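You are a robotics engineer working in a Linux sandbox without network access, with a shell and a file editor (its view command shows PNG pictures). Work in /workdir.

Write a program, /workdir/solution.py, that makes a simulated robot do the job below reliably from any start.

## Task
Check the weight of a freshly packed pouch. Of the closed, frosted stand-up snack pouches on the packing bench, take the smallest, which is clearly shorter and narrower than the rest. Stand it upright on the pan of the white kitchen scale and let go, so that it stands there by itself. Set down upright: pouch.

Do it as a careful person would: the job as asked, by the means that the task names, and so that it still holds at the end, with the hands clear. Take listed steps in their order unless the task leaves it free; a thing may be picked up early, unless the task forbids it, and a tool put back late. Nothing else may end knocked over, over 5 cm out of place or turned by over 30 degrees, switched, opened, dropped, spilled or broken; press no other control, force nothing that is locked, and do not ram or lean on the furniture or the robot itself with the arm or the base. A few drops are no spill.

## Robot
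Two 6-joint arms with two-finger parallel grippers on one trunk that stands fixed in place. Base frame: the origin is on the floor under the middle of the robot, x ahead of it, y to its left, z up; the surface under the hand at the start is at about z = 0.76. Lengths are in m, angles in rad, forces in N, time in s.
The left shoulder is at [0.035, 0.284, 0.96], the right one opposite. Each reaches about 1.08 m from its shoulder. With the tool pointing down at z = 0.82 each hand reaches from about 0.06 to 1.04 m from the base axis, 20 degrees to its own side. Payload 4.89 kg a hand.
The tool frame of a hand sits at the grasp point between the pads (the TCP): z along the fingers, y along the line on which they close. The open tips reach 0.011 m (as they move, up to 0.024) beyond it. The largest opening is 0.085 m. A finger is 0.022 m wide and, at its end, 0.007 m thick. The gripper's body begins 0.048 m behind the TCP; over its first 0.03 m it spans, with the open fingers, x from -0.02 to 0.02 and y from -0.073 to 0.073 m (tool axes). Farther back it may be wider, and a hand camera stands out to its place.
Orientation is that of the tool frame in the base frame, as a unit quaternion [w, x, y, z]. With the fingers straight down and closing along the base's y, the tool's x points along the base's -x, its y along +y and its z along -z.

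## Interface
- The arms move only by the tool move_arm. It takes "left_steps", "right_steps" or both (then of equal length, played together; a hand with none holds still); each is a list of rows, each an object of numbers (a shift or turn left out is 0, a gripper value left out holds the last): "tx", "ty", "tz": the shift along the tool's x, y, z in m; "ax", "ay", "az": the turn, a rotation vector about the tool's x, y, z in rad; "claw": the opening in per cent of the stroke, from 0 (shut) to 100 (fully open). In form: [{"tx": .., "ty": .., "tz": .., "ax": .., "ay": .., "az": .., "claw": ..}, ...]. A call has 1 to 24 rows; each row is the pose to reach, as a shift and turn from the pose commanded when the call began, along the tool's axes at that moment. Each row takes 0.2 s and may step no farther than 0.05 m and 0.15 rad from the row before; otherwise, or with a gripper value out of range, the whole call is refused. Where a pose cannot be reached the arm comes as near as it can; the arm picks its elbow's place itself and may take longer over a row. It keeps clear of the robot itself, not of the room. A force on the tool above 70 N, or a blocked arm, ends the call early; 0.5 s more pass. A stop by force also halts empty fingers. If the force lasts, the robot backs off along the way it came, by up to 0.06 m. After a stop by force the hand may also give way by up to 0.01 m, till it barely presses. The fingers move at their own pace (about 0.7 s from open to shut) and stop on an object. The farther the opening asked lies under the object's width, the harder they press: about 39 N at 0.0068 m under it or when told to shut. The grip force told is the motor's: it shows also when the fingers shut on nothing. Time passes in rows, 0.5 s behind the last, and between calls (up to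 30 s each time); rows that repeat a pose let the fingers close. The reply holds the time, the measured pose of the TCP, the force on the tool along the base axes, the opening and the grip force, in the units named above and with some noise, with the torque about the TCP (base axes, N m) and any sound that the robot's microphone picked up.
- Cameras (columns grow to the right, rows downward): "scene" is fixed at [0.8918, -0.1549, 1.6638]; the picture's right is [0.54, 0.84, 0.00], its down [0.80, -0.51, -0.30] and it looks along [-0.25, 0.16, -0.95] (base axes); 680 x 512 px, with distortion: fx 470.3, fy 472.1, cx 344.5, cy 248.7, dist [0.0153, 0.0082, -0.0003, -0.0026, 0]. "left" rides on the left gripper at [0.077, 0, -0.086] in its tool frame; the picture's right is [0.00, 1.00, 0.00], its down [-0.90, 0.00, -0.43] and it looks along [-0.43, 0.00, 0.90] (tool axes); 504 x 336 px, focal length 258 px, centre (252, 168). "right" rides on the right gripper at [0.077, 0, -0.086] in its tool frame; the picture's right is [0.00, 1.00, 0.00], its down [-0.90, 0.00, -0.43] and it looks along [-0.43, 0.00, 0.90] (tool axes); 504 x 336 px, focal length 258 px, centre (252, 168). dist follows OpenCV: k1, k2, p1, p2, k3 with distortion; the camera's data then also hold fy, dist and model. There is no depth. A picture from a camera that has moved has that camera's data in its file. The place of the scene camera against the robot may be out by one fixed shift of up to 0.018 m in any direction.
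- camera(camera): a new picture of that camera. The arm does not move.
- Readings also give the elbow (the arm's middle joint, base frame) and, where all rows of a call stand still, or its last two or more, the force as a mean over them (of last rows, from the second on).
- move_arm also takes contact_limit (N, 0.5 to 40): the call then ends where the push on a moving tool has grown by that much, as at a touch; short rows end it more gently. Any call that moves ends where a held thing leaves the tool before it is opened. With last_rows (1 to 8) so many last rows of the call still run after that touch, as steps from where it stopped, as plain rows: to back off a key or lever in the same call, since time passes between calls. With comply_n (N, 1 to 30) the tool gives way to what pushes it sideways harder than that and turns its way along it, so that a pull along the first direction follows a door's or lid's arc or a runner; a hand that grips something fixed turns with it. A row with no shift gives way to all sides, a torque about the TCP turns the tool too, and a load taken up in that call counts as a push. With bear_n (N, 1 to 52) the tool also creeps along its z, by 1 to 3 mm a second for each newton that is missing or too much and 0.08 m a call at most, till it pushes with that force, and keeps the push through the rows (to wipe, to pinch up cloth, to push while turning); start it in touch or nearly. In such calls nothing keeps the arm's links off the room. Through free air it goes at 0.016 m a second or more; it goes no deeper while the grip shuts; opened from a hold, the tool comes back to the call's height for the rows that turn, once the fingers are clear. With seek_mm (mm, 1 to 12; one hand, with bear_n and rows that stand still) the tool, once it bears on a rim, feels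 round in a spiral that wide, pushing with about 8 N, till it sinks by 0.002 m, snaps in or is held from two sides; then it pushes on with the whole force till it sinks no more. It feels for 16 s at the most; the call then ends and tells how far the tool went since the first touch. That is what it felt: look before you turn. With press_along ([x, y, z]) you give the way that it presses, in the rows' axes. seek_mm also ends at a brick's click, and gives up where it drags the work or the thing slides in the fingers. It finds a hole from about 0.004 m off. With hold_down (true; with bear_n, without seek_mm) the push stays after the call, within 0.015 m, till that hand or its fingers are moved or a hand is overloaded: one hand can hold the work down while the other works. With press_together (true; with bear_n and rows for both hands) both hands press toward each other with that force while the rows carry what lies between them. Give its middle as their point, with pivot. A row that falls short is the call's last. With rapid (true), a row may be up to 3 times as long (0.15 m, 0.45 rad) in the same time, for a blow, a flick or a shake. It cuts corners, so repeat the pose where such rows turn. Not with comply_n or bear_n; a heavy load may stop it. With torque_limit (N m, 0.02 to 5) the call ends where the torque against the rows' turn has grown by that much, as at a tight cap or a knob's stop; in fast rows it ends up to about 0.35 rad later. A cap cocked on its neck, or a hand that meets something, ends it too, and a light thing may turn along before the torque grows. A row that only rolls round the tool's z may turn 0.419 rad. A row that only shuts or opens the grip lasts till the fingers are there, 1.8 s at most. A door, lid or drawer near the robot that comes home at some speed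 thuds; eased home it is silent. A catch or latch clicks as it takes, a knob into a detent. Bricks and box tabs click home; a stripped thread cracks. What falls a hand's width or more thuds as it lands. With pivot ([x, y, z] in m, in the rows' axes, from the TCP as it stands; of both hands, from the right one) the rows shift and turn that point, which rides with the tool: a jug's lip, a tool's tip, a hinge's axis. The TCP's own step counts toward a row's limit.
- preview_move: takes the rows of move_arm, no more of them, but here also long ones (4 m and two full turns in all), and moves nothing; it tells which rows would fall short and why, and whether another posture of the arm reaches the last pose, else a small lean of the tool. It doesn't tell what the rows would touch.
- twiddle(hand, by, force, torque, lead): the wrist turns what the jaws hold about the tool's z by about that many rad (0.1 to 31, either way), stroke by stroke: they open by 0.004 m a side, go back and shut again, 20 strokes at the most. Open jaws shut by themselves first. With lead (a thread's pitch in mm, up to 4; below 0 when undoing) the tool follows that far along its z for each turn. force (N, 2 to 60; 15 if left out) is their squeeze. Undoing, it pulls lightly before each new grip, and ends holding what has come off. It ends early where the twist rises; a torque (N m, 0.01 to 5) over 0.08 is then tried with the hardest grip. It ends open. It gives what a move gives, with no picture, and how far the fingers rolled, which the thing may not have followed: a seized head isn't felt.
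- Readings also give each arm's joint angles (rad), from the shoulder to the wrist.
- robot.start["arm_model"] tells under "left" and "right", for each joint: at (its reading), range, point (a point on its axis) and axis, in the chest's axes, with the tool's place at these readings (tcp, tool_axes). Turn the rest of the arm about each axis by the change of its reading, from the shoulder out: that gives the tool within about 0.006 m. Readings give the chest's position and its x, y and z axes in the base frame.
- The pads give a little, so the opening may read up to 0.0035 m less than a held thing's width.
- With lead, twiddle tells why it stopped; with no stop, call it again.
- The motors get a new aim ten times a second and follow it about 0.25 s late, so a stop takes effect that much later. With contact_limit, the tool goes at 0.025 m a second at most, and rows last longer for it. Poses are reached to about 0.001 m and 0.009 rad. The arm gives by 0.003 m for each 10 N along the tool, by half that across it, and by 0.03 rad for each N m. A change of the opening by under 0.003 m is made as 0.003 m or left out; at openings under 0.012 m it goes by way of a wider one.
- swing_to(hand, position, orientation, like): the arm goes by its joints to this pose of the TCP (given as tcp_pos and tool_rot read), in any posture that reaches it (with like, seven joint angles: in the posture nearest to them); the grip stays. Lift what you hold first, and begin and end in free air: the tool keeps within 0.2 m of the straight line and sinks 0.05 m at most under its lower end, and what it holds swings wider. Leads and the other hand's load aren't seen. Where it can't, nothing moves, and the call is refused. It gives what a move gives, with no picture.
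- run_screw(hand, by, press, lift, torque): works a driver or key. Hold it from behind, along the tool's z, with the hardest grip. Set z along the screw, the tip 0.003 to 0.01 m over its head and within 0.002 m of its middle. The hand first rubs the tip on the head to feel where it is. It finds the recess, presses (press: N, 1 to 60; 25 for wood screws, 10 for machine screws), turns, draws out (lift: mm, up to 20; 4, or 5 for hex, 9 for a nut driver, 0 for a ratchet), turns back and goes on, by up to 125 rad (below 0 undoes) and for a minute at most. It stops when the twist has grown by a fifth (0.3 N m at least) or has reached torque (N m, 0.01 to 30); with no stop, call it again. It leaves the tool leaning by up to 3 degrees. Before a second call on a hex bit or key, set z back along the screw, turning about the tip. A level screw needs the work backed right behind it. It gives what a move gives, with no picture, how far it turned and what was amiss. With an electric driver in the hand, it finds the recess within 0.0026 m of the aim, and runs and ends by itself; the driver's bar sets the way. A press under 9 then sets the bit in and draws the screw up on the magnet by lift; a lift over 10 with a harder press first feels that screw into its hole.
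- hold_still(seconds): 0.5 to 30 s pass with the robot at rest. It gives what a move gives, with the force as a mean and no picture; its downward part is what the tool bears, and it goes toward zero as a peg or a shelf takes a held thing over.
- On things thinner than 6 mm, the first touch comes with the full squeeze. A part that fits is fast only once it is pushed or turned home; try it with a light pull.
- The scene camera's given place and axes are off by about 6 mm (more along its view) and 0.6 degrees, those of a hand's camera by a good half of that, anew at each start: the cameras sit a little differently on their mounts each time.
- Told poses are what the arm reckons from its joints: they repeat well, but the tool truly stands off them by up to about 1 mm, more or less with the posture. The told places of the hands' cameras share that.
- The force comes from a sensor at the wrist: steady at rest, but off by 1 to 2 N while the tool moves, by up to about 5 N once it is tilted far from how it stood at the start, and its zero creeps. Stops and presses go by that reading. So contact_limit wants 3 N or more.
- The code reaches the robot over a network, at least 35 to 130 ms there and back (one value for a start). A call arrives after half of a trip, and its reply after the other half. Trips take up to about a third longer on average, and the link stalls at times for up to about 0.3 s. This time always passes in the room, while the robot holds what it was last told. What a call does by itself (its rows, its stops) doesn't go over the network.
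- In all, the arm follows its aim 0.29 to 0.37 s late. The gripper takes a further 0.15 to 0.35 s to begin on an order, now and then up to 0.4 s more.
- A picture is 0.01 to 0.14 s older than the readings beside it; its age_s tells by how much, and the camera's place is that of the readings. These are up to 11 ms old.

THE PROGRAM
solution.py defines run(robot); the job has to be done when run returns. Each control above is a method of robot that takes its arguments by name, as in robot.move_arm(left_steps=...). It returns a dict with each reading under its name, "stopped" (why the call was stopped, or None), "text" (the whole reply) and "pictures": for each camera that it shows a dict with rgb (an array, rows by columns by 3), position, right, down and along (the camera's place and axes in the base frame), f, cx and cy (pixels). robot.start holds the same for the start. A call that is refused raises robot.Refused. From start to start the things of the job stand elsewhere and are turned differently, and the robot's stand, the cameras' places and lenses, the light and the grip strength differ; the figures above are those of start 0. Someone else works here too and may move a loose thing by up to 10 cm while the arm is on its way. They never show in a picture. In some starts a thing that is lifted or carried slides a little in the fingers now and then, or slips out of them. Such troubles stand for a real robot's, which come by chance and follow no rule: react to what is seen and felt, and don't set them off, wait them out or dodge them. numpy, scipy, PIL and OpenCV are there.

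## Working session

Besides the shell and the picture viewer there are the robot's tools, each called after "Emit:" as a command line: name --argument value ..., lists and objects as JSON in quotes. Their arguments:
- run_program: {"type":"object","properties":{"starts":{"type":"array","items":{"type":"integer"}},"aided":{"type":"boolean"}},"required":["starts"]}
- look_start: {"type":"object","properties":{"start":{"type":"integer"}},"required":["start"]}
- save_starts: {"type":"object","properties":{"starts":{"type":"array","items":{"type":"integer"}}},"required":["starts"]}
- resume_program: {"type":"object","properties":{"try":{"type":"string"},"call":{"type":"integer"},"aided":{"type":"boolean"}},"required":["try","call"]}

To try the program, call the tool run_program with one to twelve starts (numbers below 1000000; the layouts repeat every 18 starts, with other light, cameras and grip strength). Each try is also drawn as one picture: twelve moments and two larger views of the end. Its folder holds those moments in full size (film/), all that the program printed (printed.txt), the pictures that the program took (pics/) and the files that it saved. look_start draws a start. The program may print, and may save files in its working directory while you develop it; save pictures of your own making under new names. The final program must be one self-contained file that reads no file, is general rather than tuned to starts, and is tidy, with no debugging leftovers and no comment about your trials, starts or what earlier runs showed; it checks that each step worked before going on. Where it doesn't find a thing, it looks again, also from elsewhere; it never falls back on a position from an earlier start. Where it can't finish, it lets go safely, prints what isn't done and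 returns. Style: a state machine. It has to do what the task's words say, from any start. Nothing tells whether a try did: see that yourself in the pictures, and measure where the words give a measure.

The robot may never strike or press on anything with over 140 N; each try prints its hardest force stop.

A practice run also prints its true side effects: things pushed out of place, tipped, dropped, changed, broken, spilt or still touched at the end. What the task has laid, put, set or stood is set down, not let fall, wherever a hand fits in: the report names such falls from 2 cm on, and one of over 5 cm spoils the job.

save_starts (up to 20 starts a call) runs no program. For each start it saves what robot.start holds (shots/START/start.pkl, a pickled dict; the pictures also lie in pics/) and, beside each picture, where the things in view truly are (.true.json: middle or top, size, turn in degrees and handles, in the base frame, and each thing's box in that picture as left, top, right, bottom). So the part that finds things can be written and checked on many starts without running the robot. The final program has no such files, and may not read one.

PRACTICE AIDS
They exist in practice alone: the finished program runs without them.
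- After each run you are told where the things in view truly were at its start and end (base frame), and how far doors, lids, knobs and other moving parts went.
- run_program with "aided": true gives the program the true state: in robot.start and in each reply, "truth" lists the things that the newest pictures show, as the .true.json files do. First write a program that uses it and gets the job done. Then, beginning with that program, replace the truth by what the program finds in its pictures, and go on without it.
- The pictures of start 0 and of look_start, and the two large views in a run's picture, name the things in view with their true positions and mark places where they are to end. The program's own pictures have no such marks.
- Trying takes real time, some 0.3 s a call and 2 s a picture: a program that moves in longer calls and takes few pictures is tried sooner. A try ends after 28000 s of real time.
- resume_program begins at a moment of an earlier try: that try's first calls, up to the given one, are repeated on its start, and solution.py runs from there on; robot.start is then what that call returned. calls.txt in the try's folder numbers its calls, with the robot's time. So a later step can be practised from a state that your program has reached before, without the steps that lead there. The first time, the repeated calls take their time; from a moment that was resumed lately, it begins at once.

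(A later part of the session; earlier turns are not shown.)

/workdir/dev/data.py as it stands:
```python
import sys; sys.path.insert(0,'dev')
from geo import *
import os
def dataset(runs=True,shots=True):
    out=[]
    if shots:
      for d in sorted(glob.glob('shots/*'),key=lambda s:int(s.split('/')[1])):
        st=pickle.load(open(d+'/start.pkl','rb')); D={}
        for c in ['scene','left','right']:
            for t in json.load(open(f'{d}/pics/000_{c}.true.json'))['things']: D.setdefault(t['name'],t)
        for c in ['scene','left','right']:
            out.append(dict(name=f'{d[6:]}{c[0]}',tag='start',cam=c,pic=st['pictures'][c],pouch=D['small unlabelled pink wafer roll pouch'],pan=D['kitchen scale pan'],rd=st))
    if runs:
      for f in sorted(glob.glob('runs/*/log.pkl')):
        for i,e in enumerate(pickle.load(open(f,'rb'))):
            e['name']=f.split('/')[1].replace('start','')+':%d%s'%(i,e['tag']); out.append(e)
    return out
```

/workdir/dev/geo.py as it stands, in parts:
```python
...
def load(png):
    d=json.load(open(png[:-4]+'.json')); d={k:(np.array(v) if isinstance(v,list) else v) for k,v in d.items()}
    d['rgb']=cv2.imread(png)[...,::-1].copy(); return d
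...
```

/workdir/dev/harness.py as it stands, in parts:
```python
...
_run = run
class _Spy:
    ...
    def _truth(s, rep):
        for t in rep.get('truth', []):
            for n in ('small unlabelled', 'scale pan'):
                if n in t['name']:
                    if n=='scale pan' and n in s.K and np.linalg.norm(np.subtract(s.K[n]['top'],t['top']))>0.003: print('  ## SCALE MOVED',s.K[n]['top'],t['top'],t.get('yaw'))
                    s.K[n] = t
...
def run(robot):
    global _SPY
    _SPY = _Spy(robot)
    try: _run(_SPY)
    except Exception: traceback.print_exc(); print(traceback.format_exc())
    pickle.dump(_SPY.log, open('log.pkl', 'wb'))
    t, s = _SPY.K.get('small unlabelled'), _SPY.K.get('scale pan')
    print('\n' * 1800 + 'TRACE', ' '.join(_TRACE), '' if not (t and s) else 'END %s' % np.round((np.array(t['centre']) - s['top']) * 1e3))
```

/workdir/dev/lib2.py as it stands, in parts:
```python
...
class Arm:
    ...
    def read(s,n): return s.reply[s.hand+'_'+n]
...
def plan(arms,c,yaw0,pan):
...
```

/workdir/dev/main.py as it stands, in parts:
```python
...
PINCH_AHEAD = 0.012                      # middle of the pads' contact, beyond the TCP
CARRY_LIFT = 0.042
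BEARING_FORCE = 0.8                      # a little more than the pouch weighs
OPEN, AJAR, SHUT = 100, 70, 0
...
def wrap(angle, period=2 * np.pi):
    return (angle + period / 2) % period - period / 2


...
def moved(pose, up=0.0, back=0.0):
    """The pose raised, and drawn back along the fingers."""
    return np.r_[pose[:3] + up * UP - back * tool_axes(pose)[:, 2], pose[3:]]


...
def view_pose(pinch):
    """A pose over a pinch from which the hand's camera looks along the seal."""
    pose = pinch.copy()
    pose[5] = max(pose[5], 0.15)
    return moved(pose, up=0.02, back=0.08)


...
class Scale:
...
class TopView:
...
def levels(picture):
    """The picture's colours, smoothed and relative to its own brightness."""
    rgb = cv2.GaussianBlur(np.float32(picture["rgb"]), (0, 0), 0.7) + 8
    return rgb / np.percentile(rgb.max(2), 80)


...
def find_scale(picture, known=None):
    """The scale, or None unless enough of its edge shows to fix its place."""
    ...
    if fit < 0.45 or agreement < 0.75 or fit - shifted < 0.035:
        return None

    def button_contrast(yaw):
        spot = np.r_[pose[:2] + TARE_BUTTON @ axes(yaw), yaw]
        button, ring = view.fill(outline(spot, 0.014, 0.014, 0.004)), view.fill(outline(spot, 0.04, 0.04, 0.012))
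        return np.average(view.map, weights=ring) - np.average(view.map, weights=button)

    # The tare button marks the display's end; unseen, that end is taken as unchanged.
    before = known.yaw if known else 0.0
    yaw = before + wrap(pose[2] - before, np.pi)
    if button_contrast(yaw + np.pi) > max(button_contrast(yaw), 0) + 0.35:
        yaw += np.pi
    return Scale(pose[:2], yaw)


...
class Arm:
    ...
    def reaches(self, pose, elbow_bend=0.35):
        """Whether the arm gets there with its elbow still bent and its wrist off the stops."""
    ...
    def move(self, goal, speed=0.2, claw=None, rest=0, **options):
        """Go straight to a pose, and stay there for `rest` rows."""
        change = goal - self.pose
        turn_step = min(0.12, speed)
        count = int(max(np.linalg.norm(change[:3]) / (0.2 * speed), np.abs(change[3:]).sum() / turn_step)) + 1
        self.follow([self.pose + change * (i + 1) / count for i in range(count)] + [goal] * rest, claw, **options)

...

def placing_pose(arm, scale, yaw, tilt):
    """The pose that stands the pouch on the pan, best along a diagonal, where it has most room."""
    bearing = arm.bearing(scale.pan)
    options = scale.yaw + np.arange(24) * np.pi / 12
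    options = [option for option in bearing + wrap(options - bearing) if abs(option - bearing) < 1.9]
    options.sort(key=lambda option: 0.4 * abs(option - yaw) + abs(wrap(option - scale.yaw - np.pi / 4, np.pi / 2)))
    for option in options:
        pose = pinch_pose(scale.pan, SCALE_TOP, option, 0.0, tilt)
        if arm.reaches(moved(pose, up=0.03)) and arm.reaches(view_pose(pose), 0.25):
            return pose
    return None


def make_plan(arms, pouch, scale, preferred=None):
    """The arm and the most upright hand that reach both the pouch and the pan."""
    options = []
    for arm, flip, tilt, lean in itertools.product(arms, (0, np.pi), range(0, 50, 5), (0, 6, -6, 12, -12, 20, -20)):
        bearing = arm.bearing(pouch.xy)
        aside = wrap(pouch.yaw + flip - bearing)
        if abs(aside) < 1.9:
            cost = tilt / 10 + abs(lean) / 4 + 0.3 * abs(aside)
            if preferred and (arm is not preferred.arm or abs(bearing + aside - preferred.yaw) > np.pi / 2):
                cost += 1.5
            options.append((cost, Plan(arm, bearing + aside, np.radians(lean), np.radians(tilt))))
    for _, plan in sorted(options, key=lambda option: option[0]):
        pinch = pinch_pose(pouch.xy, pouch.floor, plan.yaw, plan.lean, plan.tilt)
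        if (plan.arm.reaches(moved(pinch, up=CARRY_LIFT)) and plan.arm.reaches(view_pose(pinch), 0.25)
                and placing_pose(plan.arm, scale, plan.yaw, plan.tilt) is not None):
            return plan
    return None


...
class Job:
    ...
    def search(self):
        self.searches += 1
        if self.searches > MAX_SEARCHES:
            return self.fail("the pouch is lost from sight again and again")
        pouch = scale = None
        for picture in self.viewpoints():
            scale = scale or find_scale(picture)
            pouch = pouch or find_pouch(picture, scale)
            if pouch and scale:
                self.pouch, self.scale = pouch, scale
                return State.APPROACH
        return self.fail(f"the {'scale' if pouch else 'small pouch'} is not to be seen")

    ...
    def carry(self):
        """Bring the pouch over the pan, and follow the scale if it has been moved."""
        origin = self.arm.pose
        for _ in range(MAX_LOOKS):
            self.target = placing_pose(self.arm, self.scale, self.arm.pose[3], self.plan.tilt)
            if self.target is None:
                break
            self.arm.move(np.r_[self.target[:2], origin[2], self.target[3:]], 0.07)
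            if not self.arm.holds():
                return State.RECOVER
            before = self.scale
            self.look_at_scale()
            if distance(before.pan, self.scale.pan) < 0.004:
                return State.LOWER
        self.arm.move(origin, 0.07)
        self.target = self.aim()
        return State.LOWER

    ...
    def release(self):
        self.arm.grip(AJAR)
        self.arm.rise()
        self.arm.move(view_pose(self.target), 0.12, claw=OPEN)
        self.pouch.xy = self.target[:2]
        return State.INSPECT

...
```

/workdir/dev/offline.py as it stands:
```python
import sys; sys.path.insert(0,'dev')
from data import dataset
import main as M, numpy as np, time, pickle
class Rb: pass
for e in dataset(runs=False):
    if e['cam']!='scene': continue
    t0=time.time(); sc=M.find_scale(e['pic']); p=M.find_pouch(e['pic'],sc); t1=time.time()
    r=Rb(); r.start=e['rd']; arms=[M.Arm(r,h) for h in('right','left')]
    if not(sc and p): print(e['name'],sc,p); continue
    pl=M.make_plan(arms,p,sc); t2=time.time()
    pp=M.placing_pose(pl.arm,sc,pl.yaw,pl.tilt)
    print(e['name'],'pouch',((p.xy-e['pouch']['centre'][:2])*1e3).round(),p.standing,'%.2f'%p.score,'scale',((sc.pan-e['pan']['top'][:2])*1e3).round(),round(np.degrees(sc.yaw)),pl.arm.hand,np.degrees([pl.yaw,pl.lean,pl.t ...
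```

```bash
cd /workdir; grep -v '^$' runs/009_start0/printed.txt; echo; grep -v '^$' runs/009_start9/printed.txt
```

```text
STATE search
  scale: [0.682 0.112] yaw -1 scene err [-8. 12.]
  pouch: [ 0.894 -0.143] yaw 52 floor 0.760 standing 0.67 err [-4. 14.] true [0.908, -0.149, 0.828]
STATE approach
  plan right [52.  0.  0.]
  2 t=3.4 l [0.3395 0.5606 1.1002] op 0.0852 g 0 F [2.1, 0.3, -0.5] pouch [0.908, -0.149, 0.828] rel [909.   4.] below 272 
  3 t=6.0 r [ 0.8871 -0.1523  0.9918] op 0.0852 g 0 F [0.1, -0.2, 0.2] pouch [0.908, -0.149, 0.828] rel [ 16. -14.] below 164 
  scale: none right
  pouch: [ 0.911 -0.15 ] yaw 54 floor 0.760 standing 0.82 err [ 1. -3.] true [0.908, -0.149, 0.828]
STATE pinch
  5 t=7.5 r [ 0.9114 -0.1494  0.9331] op 0.0852 g 0 F [0.3, -0.1, 0.0] pouch [0.908, -0.149, 0.828] rel [-2.  3.] below 105 
  scale: none right
  pouch: [ 0.91 -0.15] yaw 55 floor 0.760 standing 0.79 err [ 0. -2.] true [0.908, -0.149, 0.828]
  7 t=9.9 r [ 0.9098 -0.1497  0.8933] op 0.0852 g 0 F [0.5, 0.0, 0.2] pouch [0.908, -0.149, 0.828] rel [-0.  2.] below 65 
  scale: none right
  pouch: [ 0.91  -0.149] yaw 54 floor 0.760 standing 0.78 err [ 2. -1.] true [0.908, -0.149, 0.828]
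  9 t=12.4 r [ 0.9097 -0.1495  0.8928] op 0.0012 g 33 F [0.49, 0.05, 0.01] pouch [0.91, -0.148, 0.828] rel [1. 1.] below 65 
STATE lift
  10 t=14.4 r [ 0.9101 -0.1494  0.9349] op 0.0012 g 33 F [0.2, 0.0, -0.7] pouch [0.907, -0.152, 0.871] rel [-4.  1.] below 64 
STATE carry
  11 t=19.9 r [0.6913 0.1011 0.9348] op 0.0012 g 33 F [0.2, 0.0, -0.6] pouch [0.687, 0.103, 0.874] rel [-2.  4.] below 61 
  12 t=20.8 r [0.6827 0.1115 0.9354] op 0.0012 g 33 F [0.3, -0.4, -0.4] pouch [0.677, 0.115, 0.875] rel [-2.  6.] below 60 
  scale: [0.691 0.098] yaw 1 right err [ 1. -2.]
  14 t=21.9 r [0.6916 0.0975 0.9347] op 0.0012 g 33 F [-0.2, 0.1, -0.5] pouch [0.692, 0.096, 0.874] rel [-1. -1.] below 61 
  scale: [0.692 0.097] yaw 0 right err [ 2. -3.]
STATE lower
  16 t=23.5 r [0.6916 0.0973 0.9326] op 0.0012 g 33 F [0.11, 0.15, -0.5] pouch [0.689, 0.098, 0.872] rel [-1.  2.] below 61 
  17 t=25.0 r [0.6913 0.0974 0.9297] op 0.0012 g 33 F [0.09, -0.07, -0.26] pouch [0.688, 0.097, 0.868] rel [-3.  2.] below 62 
  18 t=26.4 r [0.6916 0.0975 0.9263] op 0.0012 g 33 F [0.18, -0.04, -0.32] pouch [0.688, 0.096, 0.866] rel [-4.  2.] below 60 
  19 t=27.9 r [0.6917 0.0976 0.9228] op 0.0016 g 33 F [0.07, 0.01, -0.38] pouch [0.688, 0.096, 0.856] rel [-4.  2.] below 67 
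  20 t=29.3 r [0.6915 0.0975 0.9191] op 0.0016 g 33 F [-0.03, -0.17, 0.56] pouch [0.682, 0.091, 0.849] rel [-11.   2.] below 70 
STATE release
  21 t=31.2 r [0.6915 0.0975 0.9192] op 0.0600 g 0 F [0.07, -0.08, 0.38] pouch [0.668, 0.081, 0.845] rel [-28.   5.] below 74 
  22 t=32.3 r [0.6917 0.0975 0.9578] op 0.0600 g 0 F [0.1, 0.0, -0.6] pouch [0.668, 0.081, 0.845] rel [-28.   5.] below 113 
  23 t=33.7 r [0.6829 0.0887 1.0099] op 0.0848 g 0 F [-0.2, 0.2, 0.3] pouch [0.668, 0.081, 0.845] rel [-16.   5.] below 165 
STATE inspect
  scale: [0.691 0.096] yaw 0 right err [ 1. -4.]
  pouch: [0.668 0.079] yaw 226 floor 0.778 standing 0.77 err [1. 2.] true [0.668, 0.081, 0.845]
STATE confirm
  25 t=38.4 r [ 0.3398 -0.5594  1.0995] op 0.0848 g 0 F [-0.9, 0.9, 0.9] pouch [0.668, 0.081, 0.845] rel [705. 144.] below 254 
  scale: [0.682 0.112] yaw -1 scene err [-8. 12.]
  pouch: [0.664 0.09 ] yaw 43 floor 0.778 standing 0.85 err [ 3. 10.] true [0.668, 0.081, 0.845]
Done: the small pouch stands on the scale's pan.
TRACE sear appr [r l0 t0] pinc lift carr lowe rele insp conf END [-22. -19.  67.]

STATE search
  scale: [0.795 0.094] yaw 0 scene err [-10.  -6.]
  pouch: [ 0.916 -0.091] yaw 121 floor 0.760 standing 0.76 err [-1. 12.] true [0.926, -0.084, 0.83]
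STATE approach
  plan right [-59.   6.   5.]
  2 t=3.6 l [0.3396 0.5602 1.1   ] op 0.0852 g 0 F [-0.3, -0.1, 0.1] pouch [0.926, -0.084, 0.83] rel [869.  57.] below 270 
  3 t=6.5 r [ 0.901  -0.0832  0.9922] op 0.0852 g 0 F [0.0, 0.4, 0.9] pouch [0.926, -0.084, 0.83] rel [14. 21.] below 162 
  scale: none right
  pouch: [ 0.927 -0.085] yaw 121 floor 0.760 standing 0.84 err [-1. -1.] true [0.926, -0.084, 0.83]
STATE pinch
  5 t=8.0 r [ 0.9251 -0.0847  0.9326] op 0.0852 g 0 F [-0.1, 0.1, 0.4] pouch [0.926, -0.084, 0.83] rel [-0.  1.] below 103 
  scale: none right
  pouch: [ 0.928 -0.086] yaw 121 floor 0.760 standing 0.82 err [-3. -1.] true [0.926, -0.084, 0.83]
  7 t=10.5 r [ 0.9267 -0.0853  0.8925] op 0.0852 g 0 F [-0.2, 0.0, 0.4] pouch [0.926, -0.084, 0.83] rel [-1.  0.] below 62 
  scale: none right
  pouch: [ 0.929 -0.086] yaw 120 floor 0.760 standing 0.86 err [-4. -2.] true [0.926, -0.084, 0.83]
  9 t=13.2 r [ 0.9267 -0.0857  0.8925] op 0.0012 g 38 F [-0.28, -0.24, 0.34] pouch [0.929, -0.085, 0.829] rel [1. 2.] below 64 
STATE lift
  10 t=15.2 r [ 0.9266 -0.0857  0.9341] op 0.0012 g 38 F [0.1, -0.3, -0.4] pouch [0.929, -0.088, 0.871] rel [3. 1.] below 63 
STATE carry
  11 t=20.7 r [0.8132 0.0683 0.9341] op 0.0012 g 38 F [0.0, -0.3, -0.4] pouch [0.813, 0.07, 0.873] rel [1. 2.] below 61 
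  12 t=22.2 r [0.7936 0.0941 0.9344] op 0.0012 g 38 F [-0.2, 0.0, -0.6] pouch [0.797, 0.098, 0.873] rel [5. 0.] below 61 
  scale: [0.804 0.101] yaw -0 right err [-1.  1.]
  14 t=27.8 r [ 0.9076 -0.0601  0.9346] op 0.0008 g 38 F [-0.2, -0.3, 0.0] pouch [0.912, -0.063, 0.874] rel [5. 1.] below 61 
  15 t=29.3 r [ 0.9267 -0.0855  0.9349] op 0.0008 g 39 F [-0.2, 0.1, -0.5] pouch [0.93, -0.089, 0.874] rel [5. 1.] below 61 
STATE lower
  16 t=30.8 r [ 0.9264 -0.0845  0.9323] op 0.0008 g 37 F [-0.06, -0.18, -0.38] pouch [0.93, -0.09, 0.872] rel [7. 0.] below 60 
  17 t=32.2 r [ 0.9267 -0.0847  0.9285] op 0.0008 g 38 F [0.21, -0.03, -0.48] pouch [0.931, -0.091, 0.868] rel [8. 0.] below 60 
  18 t=33.7 r [ 0.9266 -0.0847  0.9256] op 0.0008 g 37 F [-0.11, -0.15, -0.3] pouch [0.929, -0.094, 0.864] rel [ 9. -3.] below 62 
  19 t=35.2 r [ 0.9259 -0.085   0.9216] op 0.0008 g 37 F [-0.17, -0.03, -0.49] pouch [0.927, -0.092, 0.86] rel [ 7. -3.] below 62 
  20 t=36.6 r [ 0.9267 -0.0845  0.9182] op 0.0012 g 37 F [-0.16, 0.08, -0.15] pouch [0.928, -0.092, 0.856] rel [ 7. -3.] below 62 
  21 t=38.1 r [ 0.9271 -0.0848  0.915 ] op 0.0012 g 38 F [0.0, 0.02, -0.07] pouch [0.929, -0.092, 0.853] rel [ 7. -2.] below 62 
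  22 t=39.6 r [ 0.9268 -0.0847  0.9113] op 0.0008 g 38 F [0.07, -0.07, -0.07] pouch [0.93, -0.092, 0.849] rel [ 8. -1.] below 62 
  23 t=41.0 r [ 0.9266 -0.0849  0.9077] op 0.0012 g 37 F [0.05, 0.06, -0.28] pouch [0.931, -0.089, 0.846] rel [6. 2.] below 62 
  24 t=42.5 r [ 0.9261 -0.0851  0.9039] op 0.0012 g 38 F [0.13, 0.22, -0.13] pouch [0.93, -0.09, 0.842] rel [6. 1.] below 62 
  25 t=44.0 r [ 0.9262 -0.0851  0.9006] op 0.0012 g 37 F [0.15, 0.05, 0.0] pouch [0.93, -0.09, 0.838] rel [6. 1.] below 63 
  26 t=45.4 r [ 0.9263 -0.0852  0.8971] op 0.0012 g 37 F [0.01, -0.05, 0.12] pouch [0.929, -0.089, 0.835] rel [5. 0.] below 62 
  27 t=46.9 r [ 0.9261 -0.0851  0.8936] op 0.0008 g 38 F [-0.06, -0.03, 0.26] pouch [0.93, -0.09, 0.832] rel [6. 1.] below 62 
  28 t=48.4 r [ 0.9262 -0.0853  0.8906] op 0.0012 g 38 F [-0.03, 0.04, 0.68] pouch [0.93, -0.091, 0.829] rel [7. 0.] below 62 
STATE release
  29 t=50.4 r [ 0.926  -0.0855  0.8898] op 0.0592 g 0 F [-0.13, 0.16, 0.77] pouch [0.933, -0.096, 0.828] rel [13.  1.] below 62 
  30 t=52.0 r [ 0.9208 -0.0853  0.9571] op 0.0592 g 0 F [-0.3, 0.0, 0.3] pouch [0.932, -0.097, 0.828] rel [16.  4.] below 129 
  31 t=53.1 r [ 0.9141 -0.0822  0.9817] op 0.0852 g 0 F [0.2, 0.1, 0.3] pouch [0.932, -0.097, 0.828] rel [22.  8.] below 154 
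RELEASE: the pose is out of reach
STATE recover
  32 t=54.4 r [ 0.9142 -0.0821  0.9815] op 0.0852 g 0 F [-0.06, 0.11, 0.03] pouch [0.932, -0.097, 0.828] rel [22.  8.] below 154 
  33 t=55.4 r [ 0.9009 -0.0762  1.011 ] op 0.0852 g 0 F [-0.1, -0.1, 0.0] pouch [0.932, -0.097, 0.828] rel [34. 16.] below 183 
  scale: none right
  pouch: [ 0.932 -0.095] yaw -61 floor 0.760 standing 0.85 err [-2.  1.] true [0.932, -0.097, 0.828]
STATE approach
  plan right [-61.  12.  10.]
  35 t=57.0 r [ 0.9073 -0.0901  0.9893] op 0.0852 g 0 F [0.1, 0.4, 0.4] pouch [0.932, -0.097, 0.828] rel [18. 18.] below 161 
  scale: none right
  pouch: [ 0.93  -0.096] yaw -61 floor 0.760 standing 0.72 err [-2. -1.] true [0.932, -0.097, 0.828]
STATE pinch
  37 t=58.6 r [ 0.9271 -0.0957  0.9322] op 0.0852 g 0 F [-0.3, -0.1, 0.8] pouch [0.932, -0.097, 0.828] rel [4. 4.] below 104 
  scale: none right
  pouch: [ 0.932 -0.096] yaw -61 floor 0.760 standing 0.80 err [-1.  0.] true [0.932, -0.097, 0.828]
  39 t=61.2 r [ 0.9293 -0.0957  0.8919] op 0.0852 g 0 F [0.1, 0.6, 0.8] pouch [0.932, -0.097, 0.828] rel [2. 2.] below 64 
  scale: none right
  pouch: [ 0.931 -0.095] yaw 117 floor 0.760 standing 0.71 err [ 2. -0.] true [0.932, -0.097, 0.828]
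  41 t=63.8 r [ 0.9292 -0.0958  0.892 ] op 0.0012 g 37 F [0.26, 0.45, 0.86] pouch [0.933, -0.096, 0.829] rel [2. 3.] below 63 
STATE lift
  42 t=65.9 r [ 0.9287 -0.0954  0.9347] op 0.0012 g 39 F [-0.3, 0.4, 0.0] pouch [0.932, -0.092, 0.871] rel [-1.  5.] below 64 
STATE carry
  43 t=71.4 r [0.8282 0.0608 0.9339] op 0.0012 g 38 F [-0.1, 0.3, -0.1] pouch [0.828, 0.062, 0.872] rel [0. 1.] below 62 
  44 t=73.2 r [0.8027 0.1003 0.9343] op 0.0012 g 38 F [-0.3, 0.5, -0.6] pouch [0.804, 0.102, 0.873] rel [2. 0.] below 61 
  scale: [0.805 0.101] yaw -0 right err [-0.  1.]
STATE lower
  46 t=74.8 r [0.803  0.1    0.9322] op 0.0012 g 38 F [-0.46, -0.09, -0.39] pouch [0.807, 0.104, 0.871] rel [6. 0.] below 61 
  47 t=76.3 r [0.8031 0.1004 0.9287] op 0.0012 g 38 F [-0.24, 0.42, -0.03] pouch [0.808, 0.106, 0.868] rel [7. 1.] below 61 
  48 t=77.7 r [0.8029 0.1002 0.9251] op 0.0012 g 38 F [-0.52, 0.23, 0.27] pouch [0.807, 0.106, 0.865] rel [7. 1.] below 60 
  49 t=79.2 r [0.8028 0.1001 0.9218] op 0.0012 g 38 F [-0.5, 0.21, -0.25] pouch [0.807, 0.106, 0.861] rel [7. 1.] below 61 
  50 t=80.7 r [0.803  0.1004 0.9186] op 0.0012 g 38 F [-0.32, -0.07, -0.07] pouch [0.807, 0.106, 0.858] rel [7. 1.] below 61 
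  51 t=82.2 r [0.803  0.1003 0.9142] op 0.0012 g 38 F [-0.1, 0.15, -0.27] pouch [0.807, 0.106, 0.854] rel [7. 1.] below 60 
  52 t=83.6 r [0.8027 0.1003 0.9112] op 0.0012 g 39 F [0.16, 0.3, -0.33] pouch [0.808, 0.106, 0.85] rel [8. 0.] below 61 
  53 t=85.1 r [0.803  0.1002 0.9081] op 0.0012 g 38 F [0.05, 0.44, 0.44] pouch [0.808, 0.106, 0.848] rel [8. 1.] below 60 
STATE release
  54 t=87.2 r [0.803  0.1003 0.9081] op 0.0600 g 0 F [-0.06, 0.4, 0.58] pouch [0.812, 0.109, 0.845] rel [13. -0.] below 63 
  55 t=88.4 r [0.7991 0.0967 0.9569] op 0.0600 g 0 F [0.2, -0.1, 0.1] pouch [0.812, 0.109, 0.845] rel [18. -0.] below 112 
  56 t=89.7 r [0.7928 0.0899 1.0087] op 0.0852 g 0 F [0.0, 0.0, -0.2] pouch [0.812, 0.109, 0.845] rel [27.  0.] below 164 
STATE inspect
  scale: [0.769 0.101] yaw 180 right err [-36.   1.]
  pouch: [0.807 0.106] yaw 38 floor 0.778 standing 0.85 err [-5.  1.] true [0.812, 0.109, 0.845]
STATE approach
  plan left [38.  0.  0.]
  58 t=94.6 r [ 0.3395 -0.5591  1.0995] op 0.0852 g 0 F [0.6, 0.8, 0.1] pouch [0.812, 0.109, 0.845] rel [817.  46.] below 254 
  59 t=98.7 l [0.797  0.0983 1.0107] op 0.0852 g 0 F [-0.1, -0.1, 0.2] pouch [0.812, 0.109, 0.845] rel [18. -1.] below 166 
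  scale: [0.765 0.1  ] yaw 180 left err [-40.  -0.]
  pouch: [0.805 0.108] yaw 38 floor 0.778 standing 0.82 err [-7.  3.] true [0.812, 0.109, 0.845]
STATE pinch
  61 t=100.2 l [0.8043 0.1076 0.9515] op 0.0852 g 0 F [-0.9, -0.2, 0.5] pouch [0.812, 0.109, 0.845] rel [ 7. -4.] below 107 
  scale: [0.766 0.101] yaw 180 left err [-39.   1.]
  pouch: [0.807 0.109] yaw 37 floor 0.778 standing 0.83 err [-4.  3.] true [0.812, 0.109, 0.845]
  63 t=102.9 l [0.8068 0.109  0.9107] op 0.0852 g 0 F [-0.5, 0.1, 0.4] pouch [0.812, 0.109, 0.845] rel [ 4. -3.] below 66 
  scale: [0.766 0.1  ] yaw 181 left err [-39.   0.]
  pouch: [0.807 0.109] yaw 37 floor 0.778 standing 0.82 err [-4.  3.] true [0.812, 0.109, 0.845]
  65 t=105.6 l [0.8067 0.1089 0.9108] op 0.0012 g 38 F [-0.5, 0.24, 0.27] pouch [0.81, 0.11, 0.846] rel [ 3. -1.] below 65 
STATE lift
  66 t=106.9 l [0.8066 0.109  0.9234] op 0.0012 g 38 F [-0.3, 0.2, -1.1] pouch [0.808, 0.109, 0.859] rel [ 1. -1.] below 64 
STATE carry
  67 t=108.1 l [0.7653 0.1    0.9231] op 0.0012 g 38 F [-0.2, 0.7, -0.3] pouch [0.764, 0.102, 0.859] rel [1. 2.] below 64 
  scale: [0.802 0.1  ] yaw 360 left err [-3. -0.]
  69 t=109.5 l [0.8011 0.1002 0.9235] op 0.0012 g 38 F [-0.3, -0.2, -0.9] pouch [0.805, 0.099, 0.862] rel [ 2. -4.] below 62 
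  scale: [0.802 0.1  ] yaw 361 left err [-3.  0.]
STATE lower
  71 t=111.1 l [0.8012 0.0995 0.9212] op 0.0012 g 38 F [-0.5, -0.01, -0.69] pouch [0.804, 0.105, 0.86] rel [6. 2.] below 61 
  72 t=112.6 l [0.8013 0.0994 0.9178] op 0.0012 g 38 F [-0.4, -0.15, -0.88] pouch [0.801, 0.102, 0.856] rel [2. 2.] below 62 
  73 t=114.1 l [0.8013 0.1003 0.9143] op 0.0012 g 38 F [-0.06, -0.33, -0.22] pouch [0.8, 0.103, 0.853] rel [1. 3.] below 61 
  74 t=115.5 l [0.8012 0.1001 0.9112] op 0.0012 g 38 F [-0.34, -0.34, -0.64] pouch [0.805, 0.093, 0.852] rel [-2. -8.] below 59 
  75 t=117.0 l [0.8012 0.1002 0.9077] op 0.0012 g 38 F [-0.33, -0.1, -0.17] pouch [0.803, 0.095, 0.847] rel [-2. -5.] below 61 
  76 t=118.5 l [0.8015 0.1004 0.9036] op 0.0012 g 38 F [-0.3, -0.13, -0.02] pouch [0.802, 0.094, 0.845] rel [-4. -5.] below 59 
STATE release
  77 t=120.5 l [0.8015 0.1004 0.9038] op 0.0600 g 0 F [-0.38, -0.28, 0.27] pouch [0.805, 0.09, 0.845] rel [ -5. -10.] below 59 
  78 t=121.8 l [0.8012 0.1005 0.9584] op 0.0600 g 0 F [-0.4, 0.3, -0.4] pouch [0.805, 0.09, 0.845] rel [ -5. -10.] below 113 
  79 t=123.1 l [0.7932 0.0913 1.0107] op 0.0848 g 0 F [0.3, 0.2, 0.2] pouch [0.805, 0.09, 0.845] rel [ 7. -9.] below 166 
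STATE inspect
  scale: [0.801 0.099] yaw 360 left err [-4. -1.]
  pouch: [0.8   0.089] yaw 219 floor 0.778 standing 0.81 err [ 5. -2.] true [0.805, 0.09, 0.845]
STATE confirm
  81 t=127.8 l [0.3397 0.5597 1.1001] op 0.0848 g 0 F [0.1, 0.0, 0.4] pouch [0.805, 0.09, 0.845] rel [657.  75.] below 255 
  scale: [0.795 0.094] yaw 360 scene err [-10.  -6.]
  pouch: [0.794 0.083] yaw 217 floor 0.778 standing 0.55 err [13. -1.] true [0.805, 0.09, 0.845]
Done: the small pouch stands on the scale's pan.
TRACE sear appr [r l6 t5] pinc lift carr lowe rele reco appr [r l12 t10] pinc lift carr lowe rele insp appr [l l0 t0] pinc lift carr lowe rele insp conf END [  0. -10.  67.]
```

View /workdir/runs/009_start0/film.png

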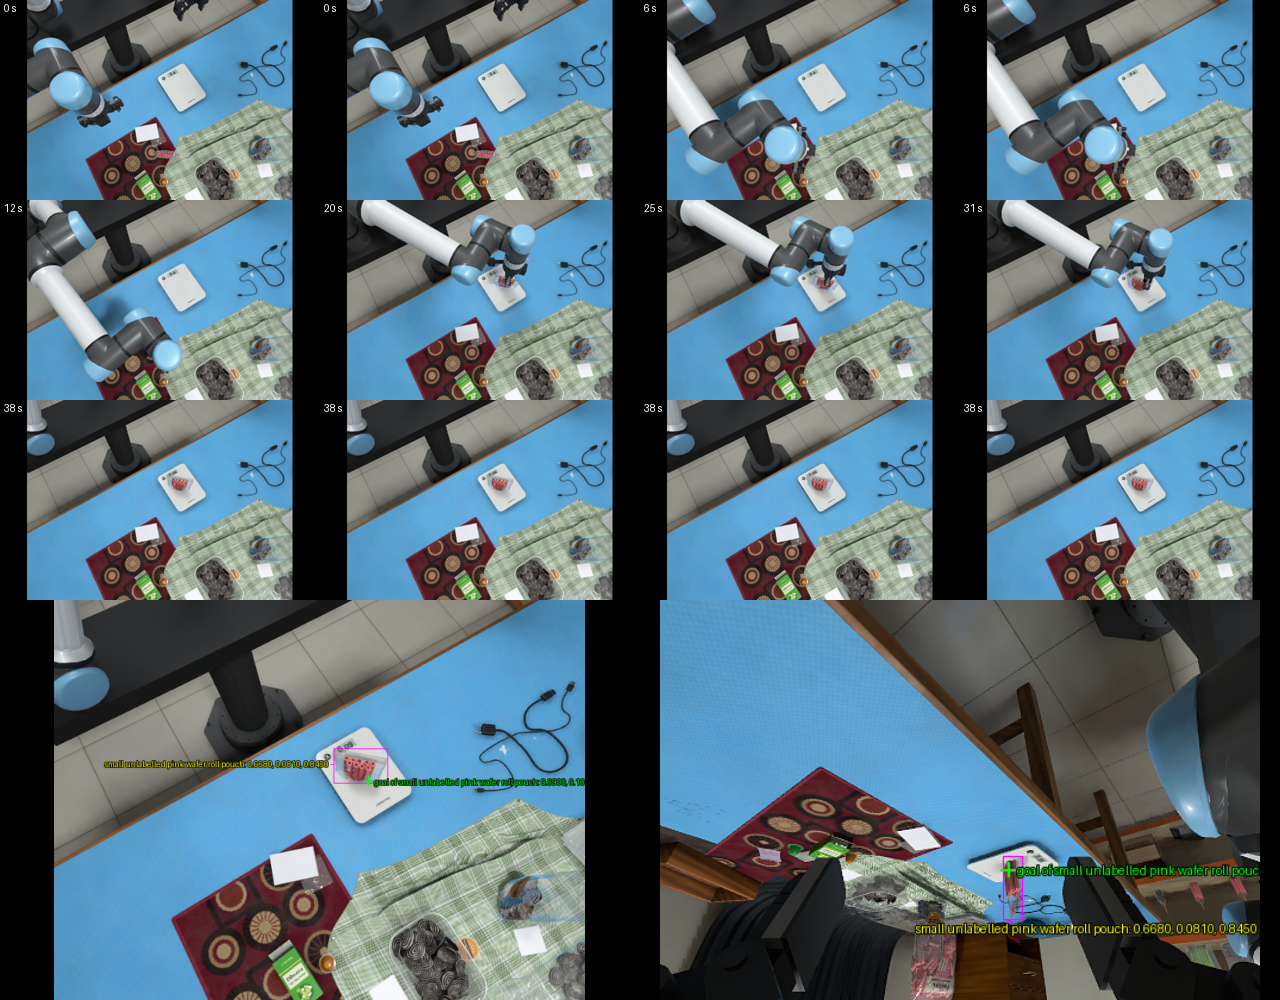

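```bash
cd /workdir; python3 - <<'E'
import pickle,cv2,numpy as np
L=pickle.load(open('runs/009_start9/log.pkl','rb'))
ims=[]
for i,e in enumerate(L): print(i,e['tag'],e['cam'],e['n'])
sel=[e for e in L if e['n'] in (45,57,60,64,68,80)]
ims=[e['pic']['rgb'][...,::-1] for e in sel]
cv2.imwrite('/tmp/m.png',np.vstack([np.hstack(ims[:3]),np.hstack(ims[3:6])]))
E
```

```text
0 search scene 1
1 approach right 4
2 pinch right 6
3 pinch right 8
4 carry right 13
5 recover right 34
6 approach right 36
7 pinch right 38
8 pinch right 40
9 carry right 45
10 inspect right 57
11 approach left 60
12 pinch left 62
13 pinch left 64
14 carry left 68
15 carry left 70
16 inspect left 80
17 confirm scene 82
```

View /tmp/m.png

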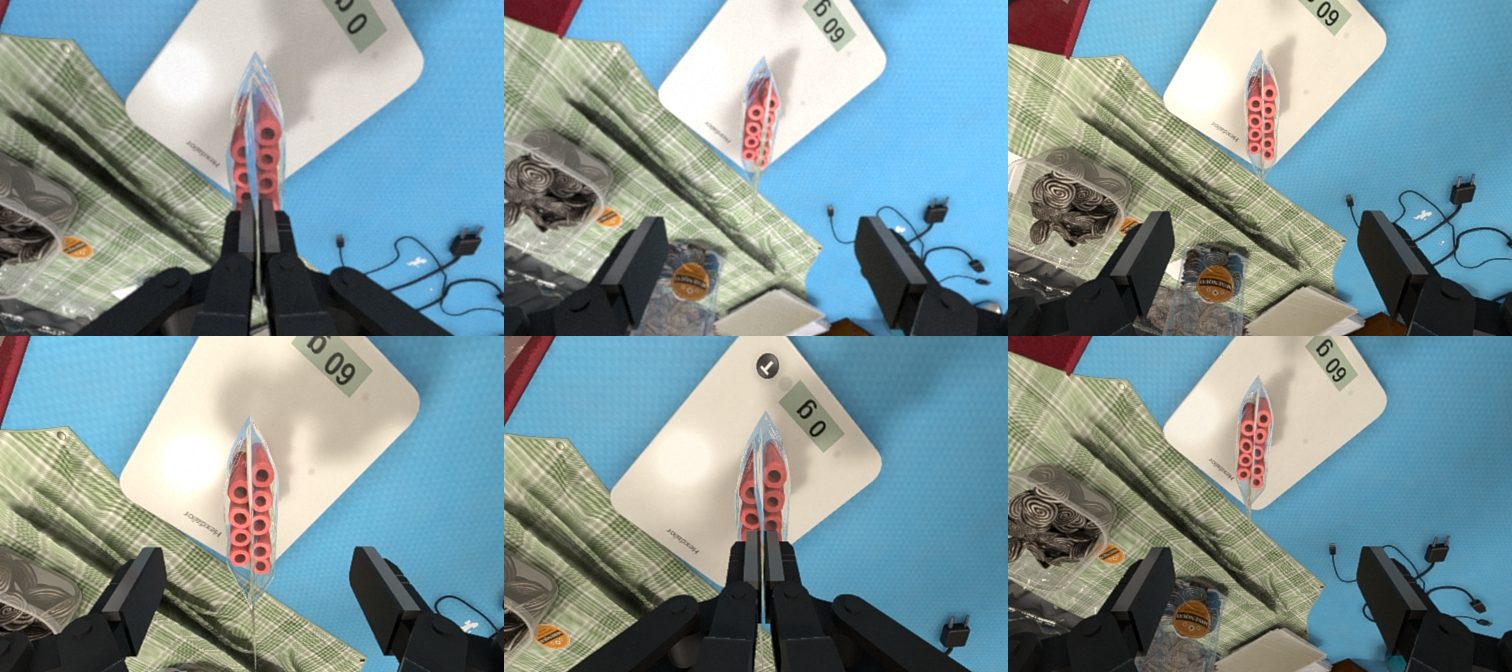

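```bash
cd /workdir; python3 - <<'E'
s=open('dev/main.py').read()
def rep(a,b):
    global s
    assert s.count(a)==1,(s.count(a),a)
    s=s.replace(a,b)
rep('''    # The tare button marks the display's end; unseen, that end is taken as unchanged.
    before = known.yaw if known else 0.0
    yaw = before + wrap(pose[2] - before, np.pi)
    if button_contrast(yaw + np.pi) > max(button_contrast(yaw), 0) + 0.35:
        yaw += np.pi
    return Scale(pose[:2], yaw)
''','''    if known:
        return Scale(pose[:2], known.yaw + wrap(pose[2] - known.yaw, np.pi))
    # The tare button marks the display's end; unseen, that end is taken to face the robot.
    yaw = wrap(pose[2], np.pi)
    faces_away = button_contrast(yaw + np.pi) > max(button_contrast(yaw), 0) + 0.35
    return Scale(pose[:2], yaw + np.pi * faces_away)
''')
rep("scale = scale or find_scale(picture)\n","scale = scale or find_scale(picture, self.scale)\n")
rep("CARRY_LIFT = 0.042","CARRY_LIFT = 0.033")
rep('def placing_pose(arm, scale, yaw, tilt):','def placing_pose(arm, scale, yaw, tilt, elbow_bend):')
rep("if arm.reaches(moved(pose, up=0.03)) and arm.reaches(view_pose(pose), 0.25):","if arm.reaches(moved(pose, up=0.03), elbow_bend) and arm.reaches(view_pose(pose), elbow_bend - 0.1):")
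rep("placing_pose(plan.arm, scale, plan.yaw, plan.tilt) is not None","placing_pose(plan.arm, scale, plan.yaw, plan.tilt, 0.5) is not None")
rep("placing_pose(self.arm, self.scale, self.arm.pose[3], self.plan.tilt)","placing_pose(self.arm, self.scale, self.arm.pose[3], self.plan.tilt, 0.25)")
rep('''        self.arm.move(view_pose(self.target), 0.12, claw=OPEN)
''','''        self.arm.move(view_pose(self.target), 0.12, claw=OPEN)
''')
open('dev/main.py','w').write(s)
h=open('dev/harness.py').read()
h=h.replace('''    _SPY = _Spy(robot)
    try: _run(_SPY)
    except Exception: traceback.print_exc(); print(traceback.format_exc())
''','''    import sys
    out = sys.stdout; sys.stdout = open('trace.txt', 'w')
    _SPY = _Spy(robot)
    try: _run(_SPY)
    except Exception: print(traceback.format_exc()); _TRACE.append(traceback.format_exc()[-600:])
    sys.stdout.close(); sys.stdout = out
''').replace("print('\\n' * 1800 + 'TRACE'","print('TRACE'")
h=h.replace("""print('  ## SCALE MOVED',s.K[n]['top'],t['top'],t.get('yaw'))""","""print('  ## SCALE MOVED',s.K[n]['top'],t['top'],t.get('yaw')); _TRACE.append('<SCALE %s>'%np.round((np.array(t['top'])-s.K[n]['top'])[:2]*1e3))
                    if n!='scale pan' and n in s.K and s.state in('search','approach','pinch','confirm') and np.linalg.norm(np.subtract(s.K[n]['centre'],t['centre']))>0.012: _TRACE.append('<POUCH %s>'%np.round((np.array(t['centre'])-s.K[n]['centre'])*1e3))""")
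h=h.replace("""        return r
    def __getattr__""","""        if r['stopped']: _TRACE.append('<%s z%.3f>' % (r['stopped'][:24], p[2]))
        return r
    def __getattr__""")
open('dev/harness.py','w').write(h)
E
sed -i 's/placing_pose(pl.arm,sc,pl.yaw,pl.tilt)/placing_pose(pl.arm,sc,pl.yaw,pl.tilt,0.25)/' dev/offline.py
python3 dev/offline.py | head -18
cat dev/main.py dev/harness.py > solution.py
```

```text
0s pouch [-13.   6.] True 0.67 scale [-8. 12.] -1 right [52.  0.  0. 44.] 0.5 0.0
1s pouch [ 6. -8.] True 0.77 scale [ 3. -9.] 0 left [-29.   0.   0. -45.] 0.2 0.0
2s pouch [-7. 16.] True 0.52 scale [-3. 17.] 0 right [16.  0.  0. 45.] 0.2 0.0
3s pouch [  9. -32.] True 0.61 scale [ 11. -30.] 0 left [-16.   0.   0. -45.] 0.2 0.0
4s pouch [-11.   2.] True 0.35 scale [-6.  1.] 0 left [-55.   0.   0. -45.] 0.2 0.0
5s pouch [  8. -10.] True 0.40 scale [ 10. -14.] 0 right [-25.   0.  10. -45.] 0.2 0.0
6s pouch [-11.  -1.] True 0.77 scale [-14.  -2.] 0 right [77.  0.  0. 45.] 0.3 0.0
7s pouch [-16.  23.] True 0.57 scale [-9. 31.] 0 right [ 9.  0. 15. 45.] 0.3 0.7
8s pouch [-11. -22.] True 0.63 scale [ -6. -22.] -1 right [24.  0.  0. 44.] 0.2 0.0
9s pouch [-9. -7.] True 0.76 scale [-10.  -6.] 0 right [-59.   6.  10. -30.] 0.2 0.2
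10s pouch [  7. -10.] True 0.47 scale [ 7. -9.] -1 left [ 7.  0.  0. 44.] 0.3 0.0
11s pouch [-4. 14.] True 0.56 scale [-6. 15.] 0 left [-41.   0.   0. -45.] 0.2 0.0
12s pouch [-3. 13.] True 0.52 scale [-4. 15.] 0 right [11.  0.  0. 45.] 0.2 0.0
13s pouch [-0.  7.] True 0.62 scale [6. 3.] 0 right [11.  0.  0. 45.] 0.3 0.0
14s pouch [-4. 15.] True 0.75 scale [5. 6.] -1 right [26.  0. 15. 44.] 0.4 0.5
15s pouch [18. -4.] True 0.50 scale [14. -3.] 0 left [ -7.   0.   0. -45.] 0.3 0.0
16s pouch [17.  7.] True 0.65 scale [16.  7.] 0 left [ -91.    0.    0. -135.] 0.2 0.0
17s pouch [ -9. -11.] True 0.58 scale [ -1. -10.] 0 left [-40.   0.   0. -45.] 0.2 0.0
```

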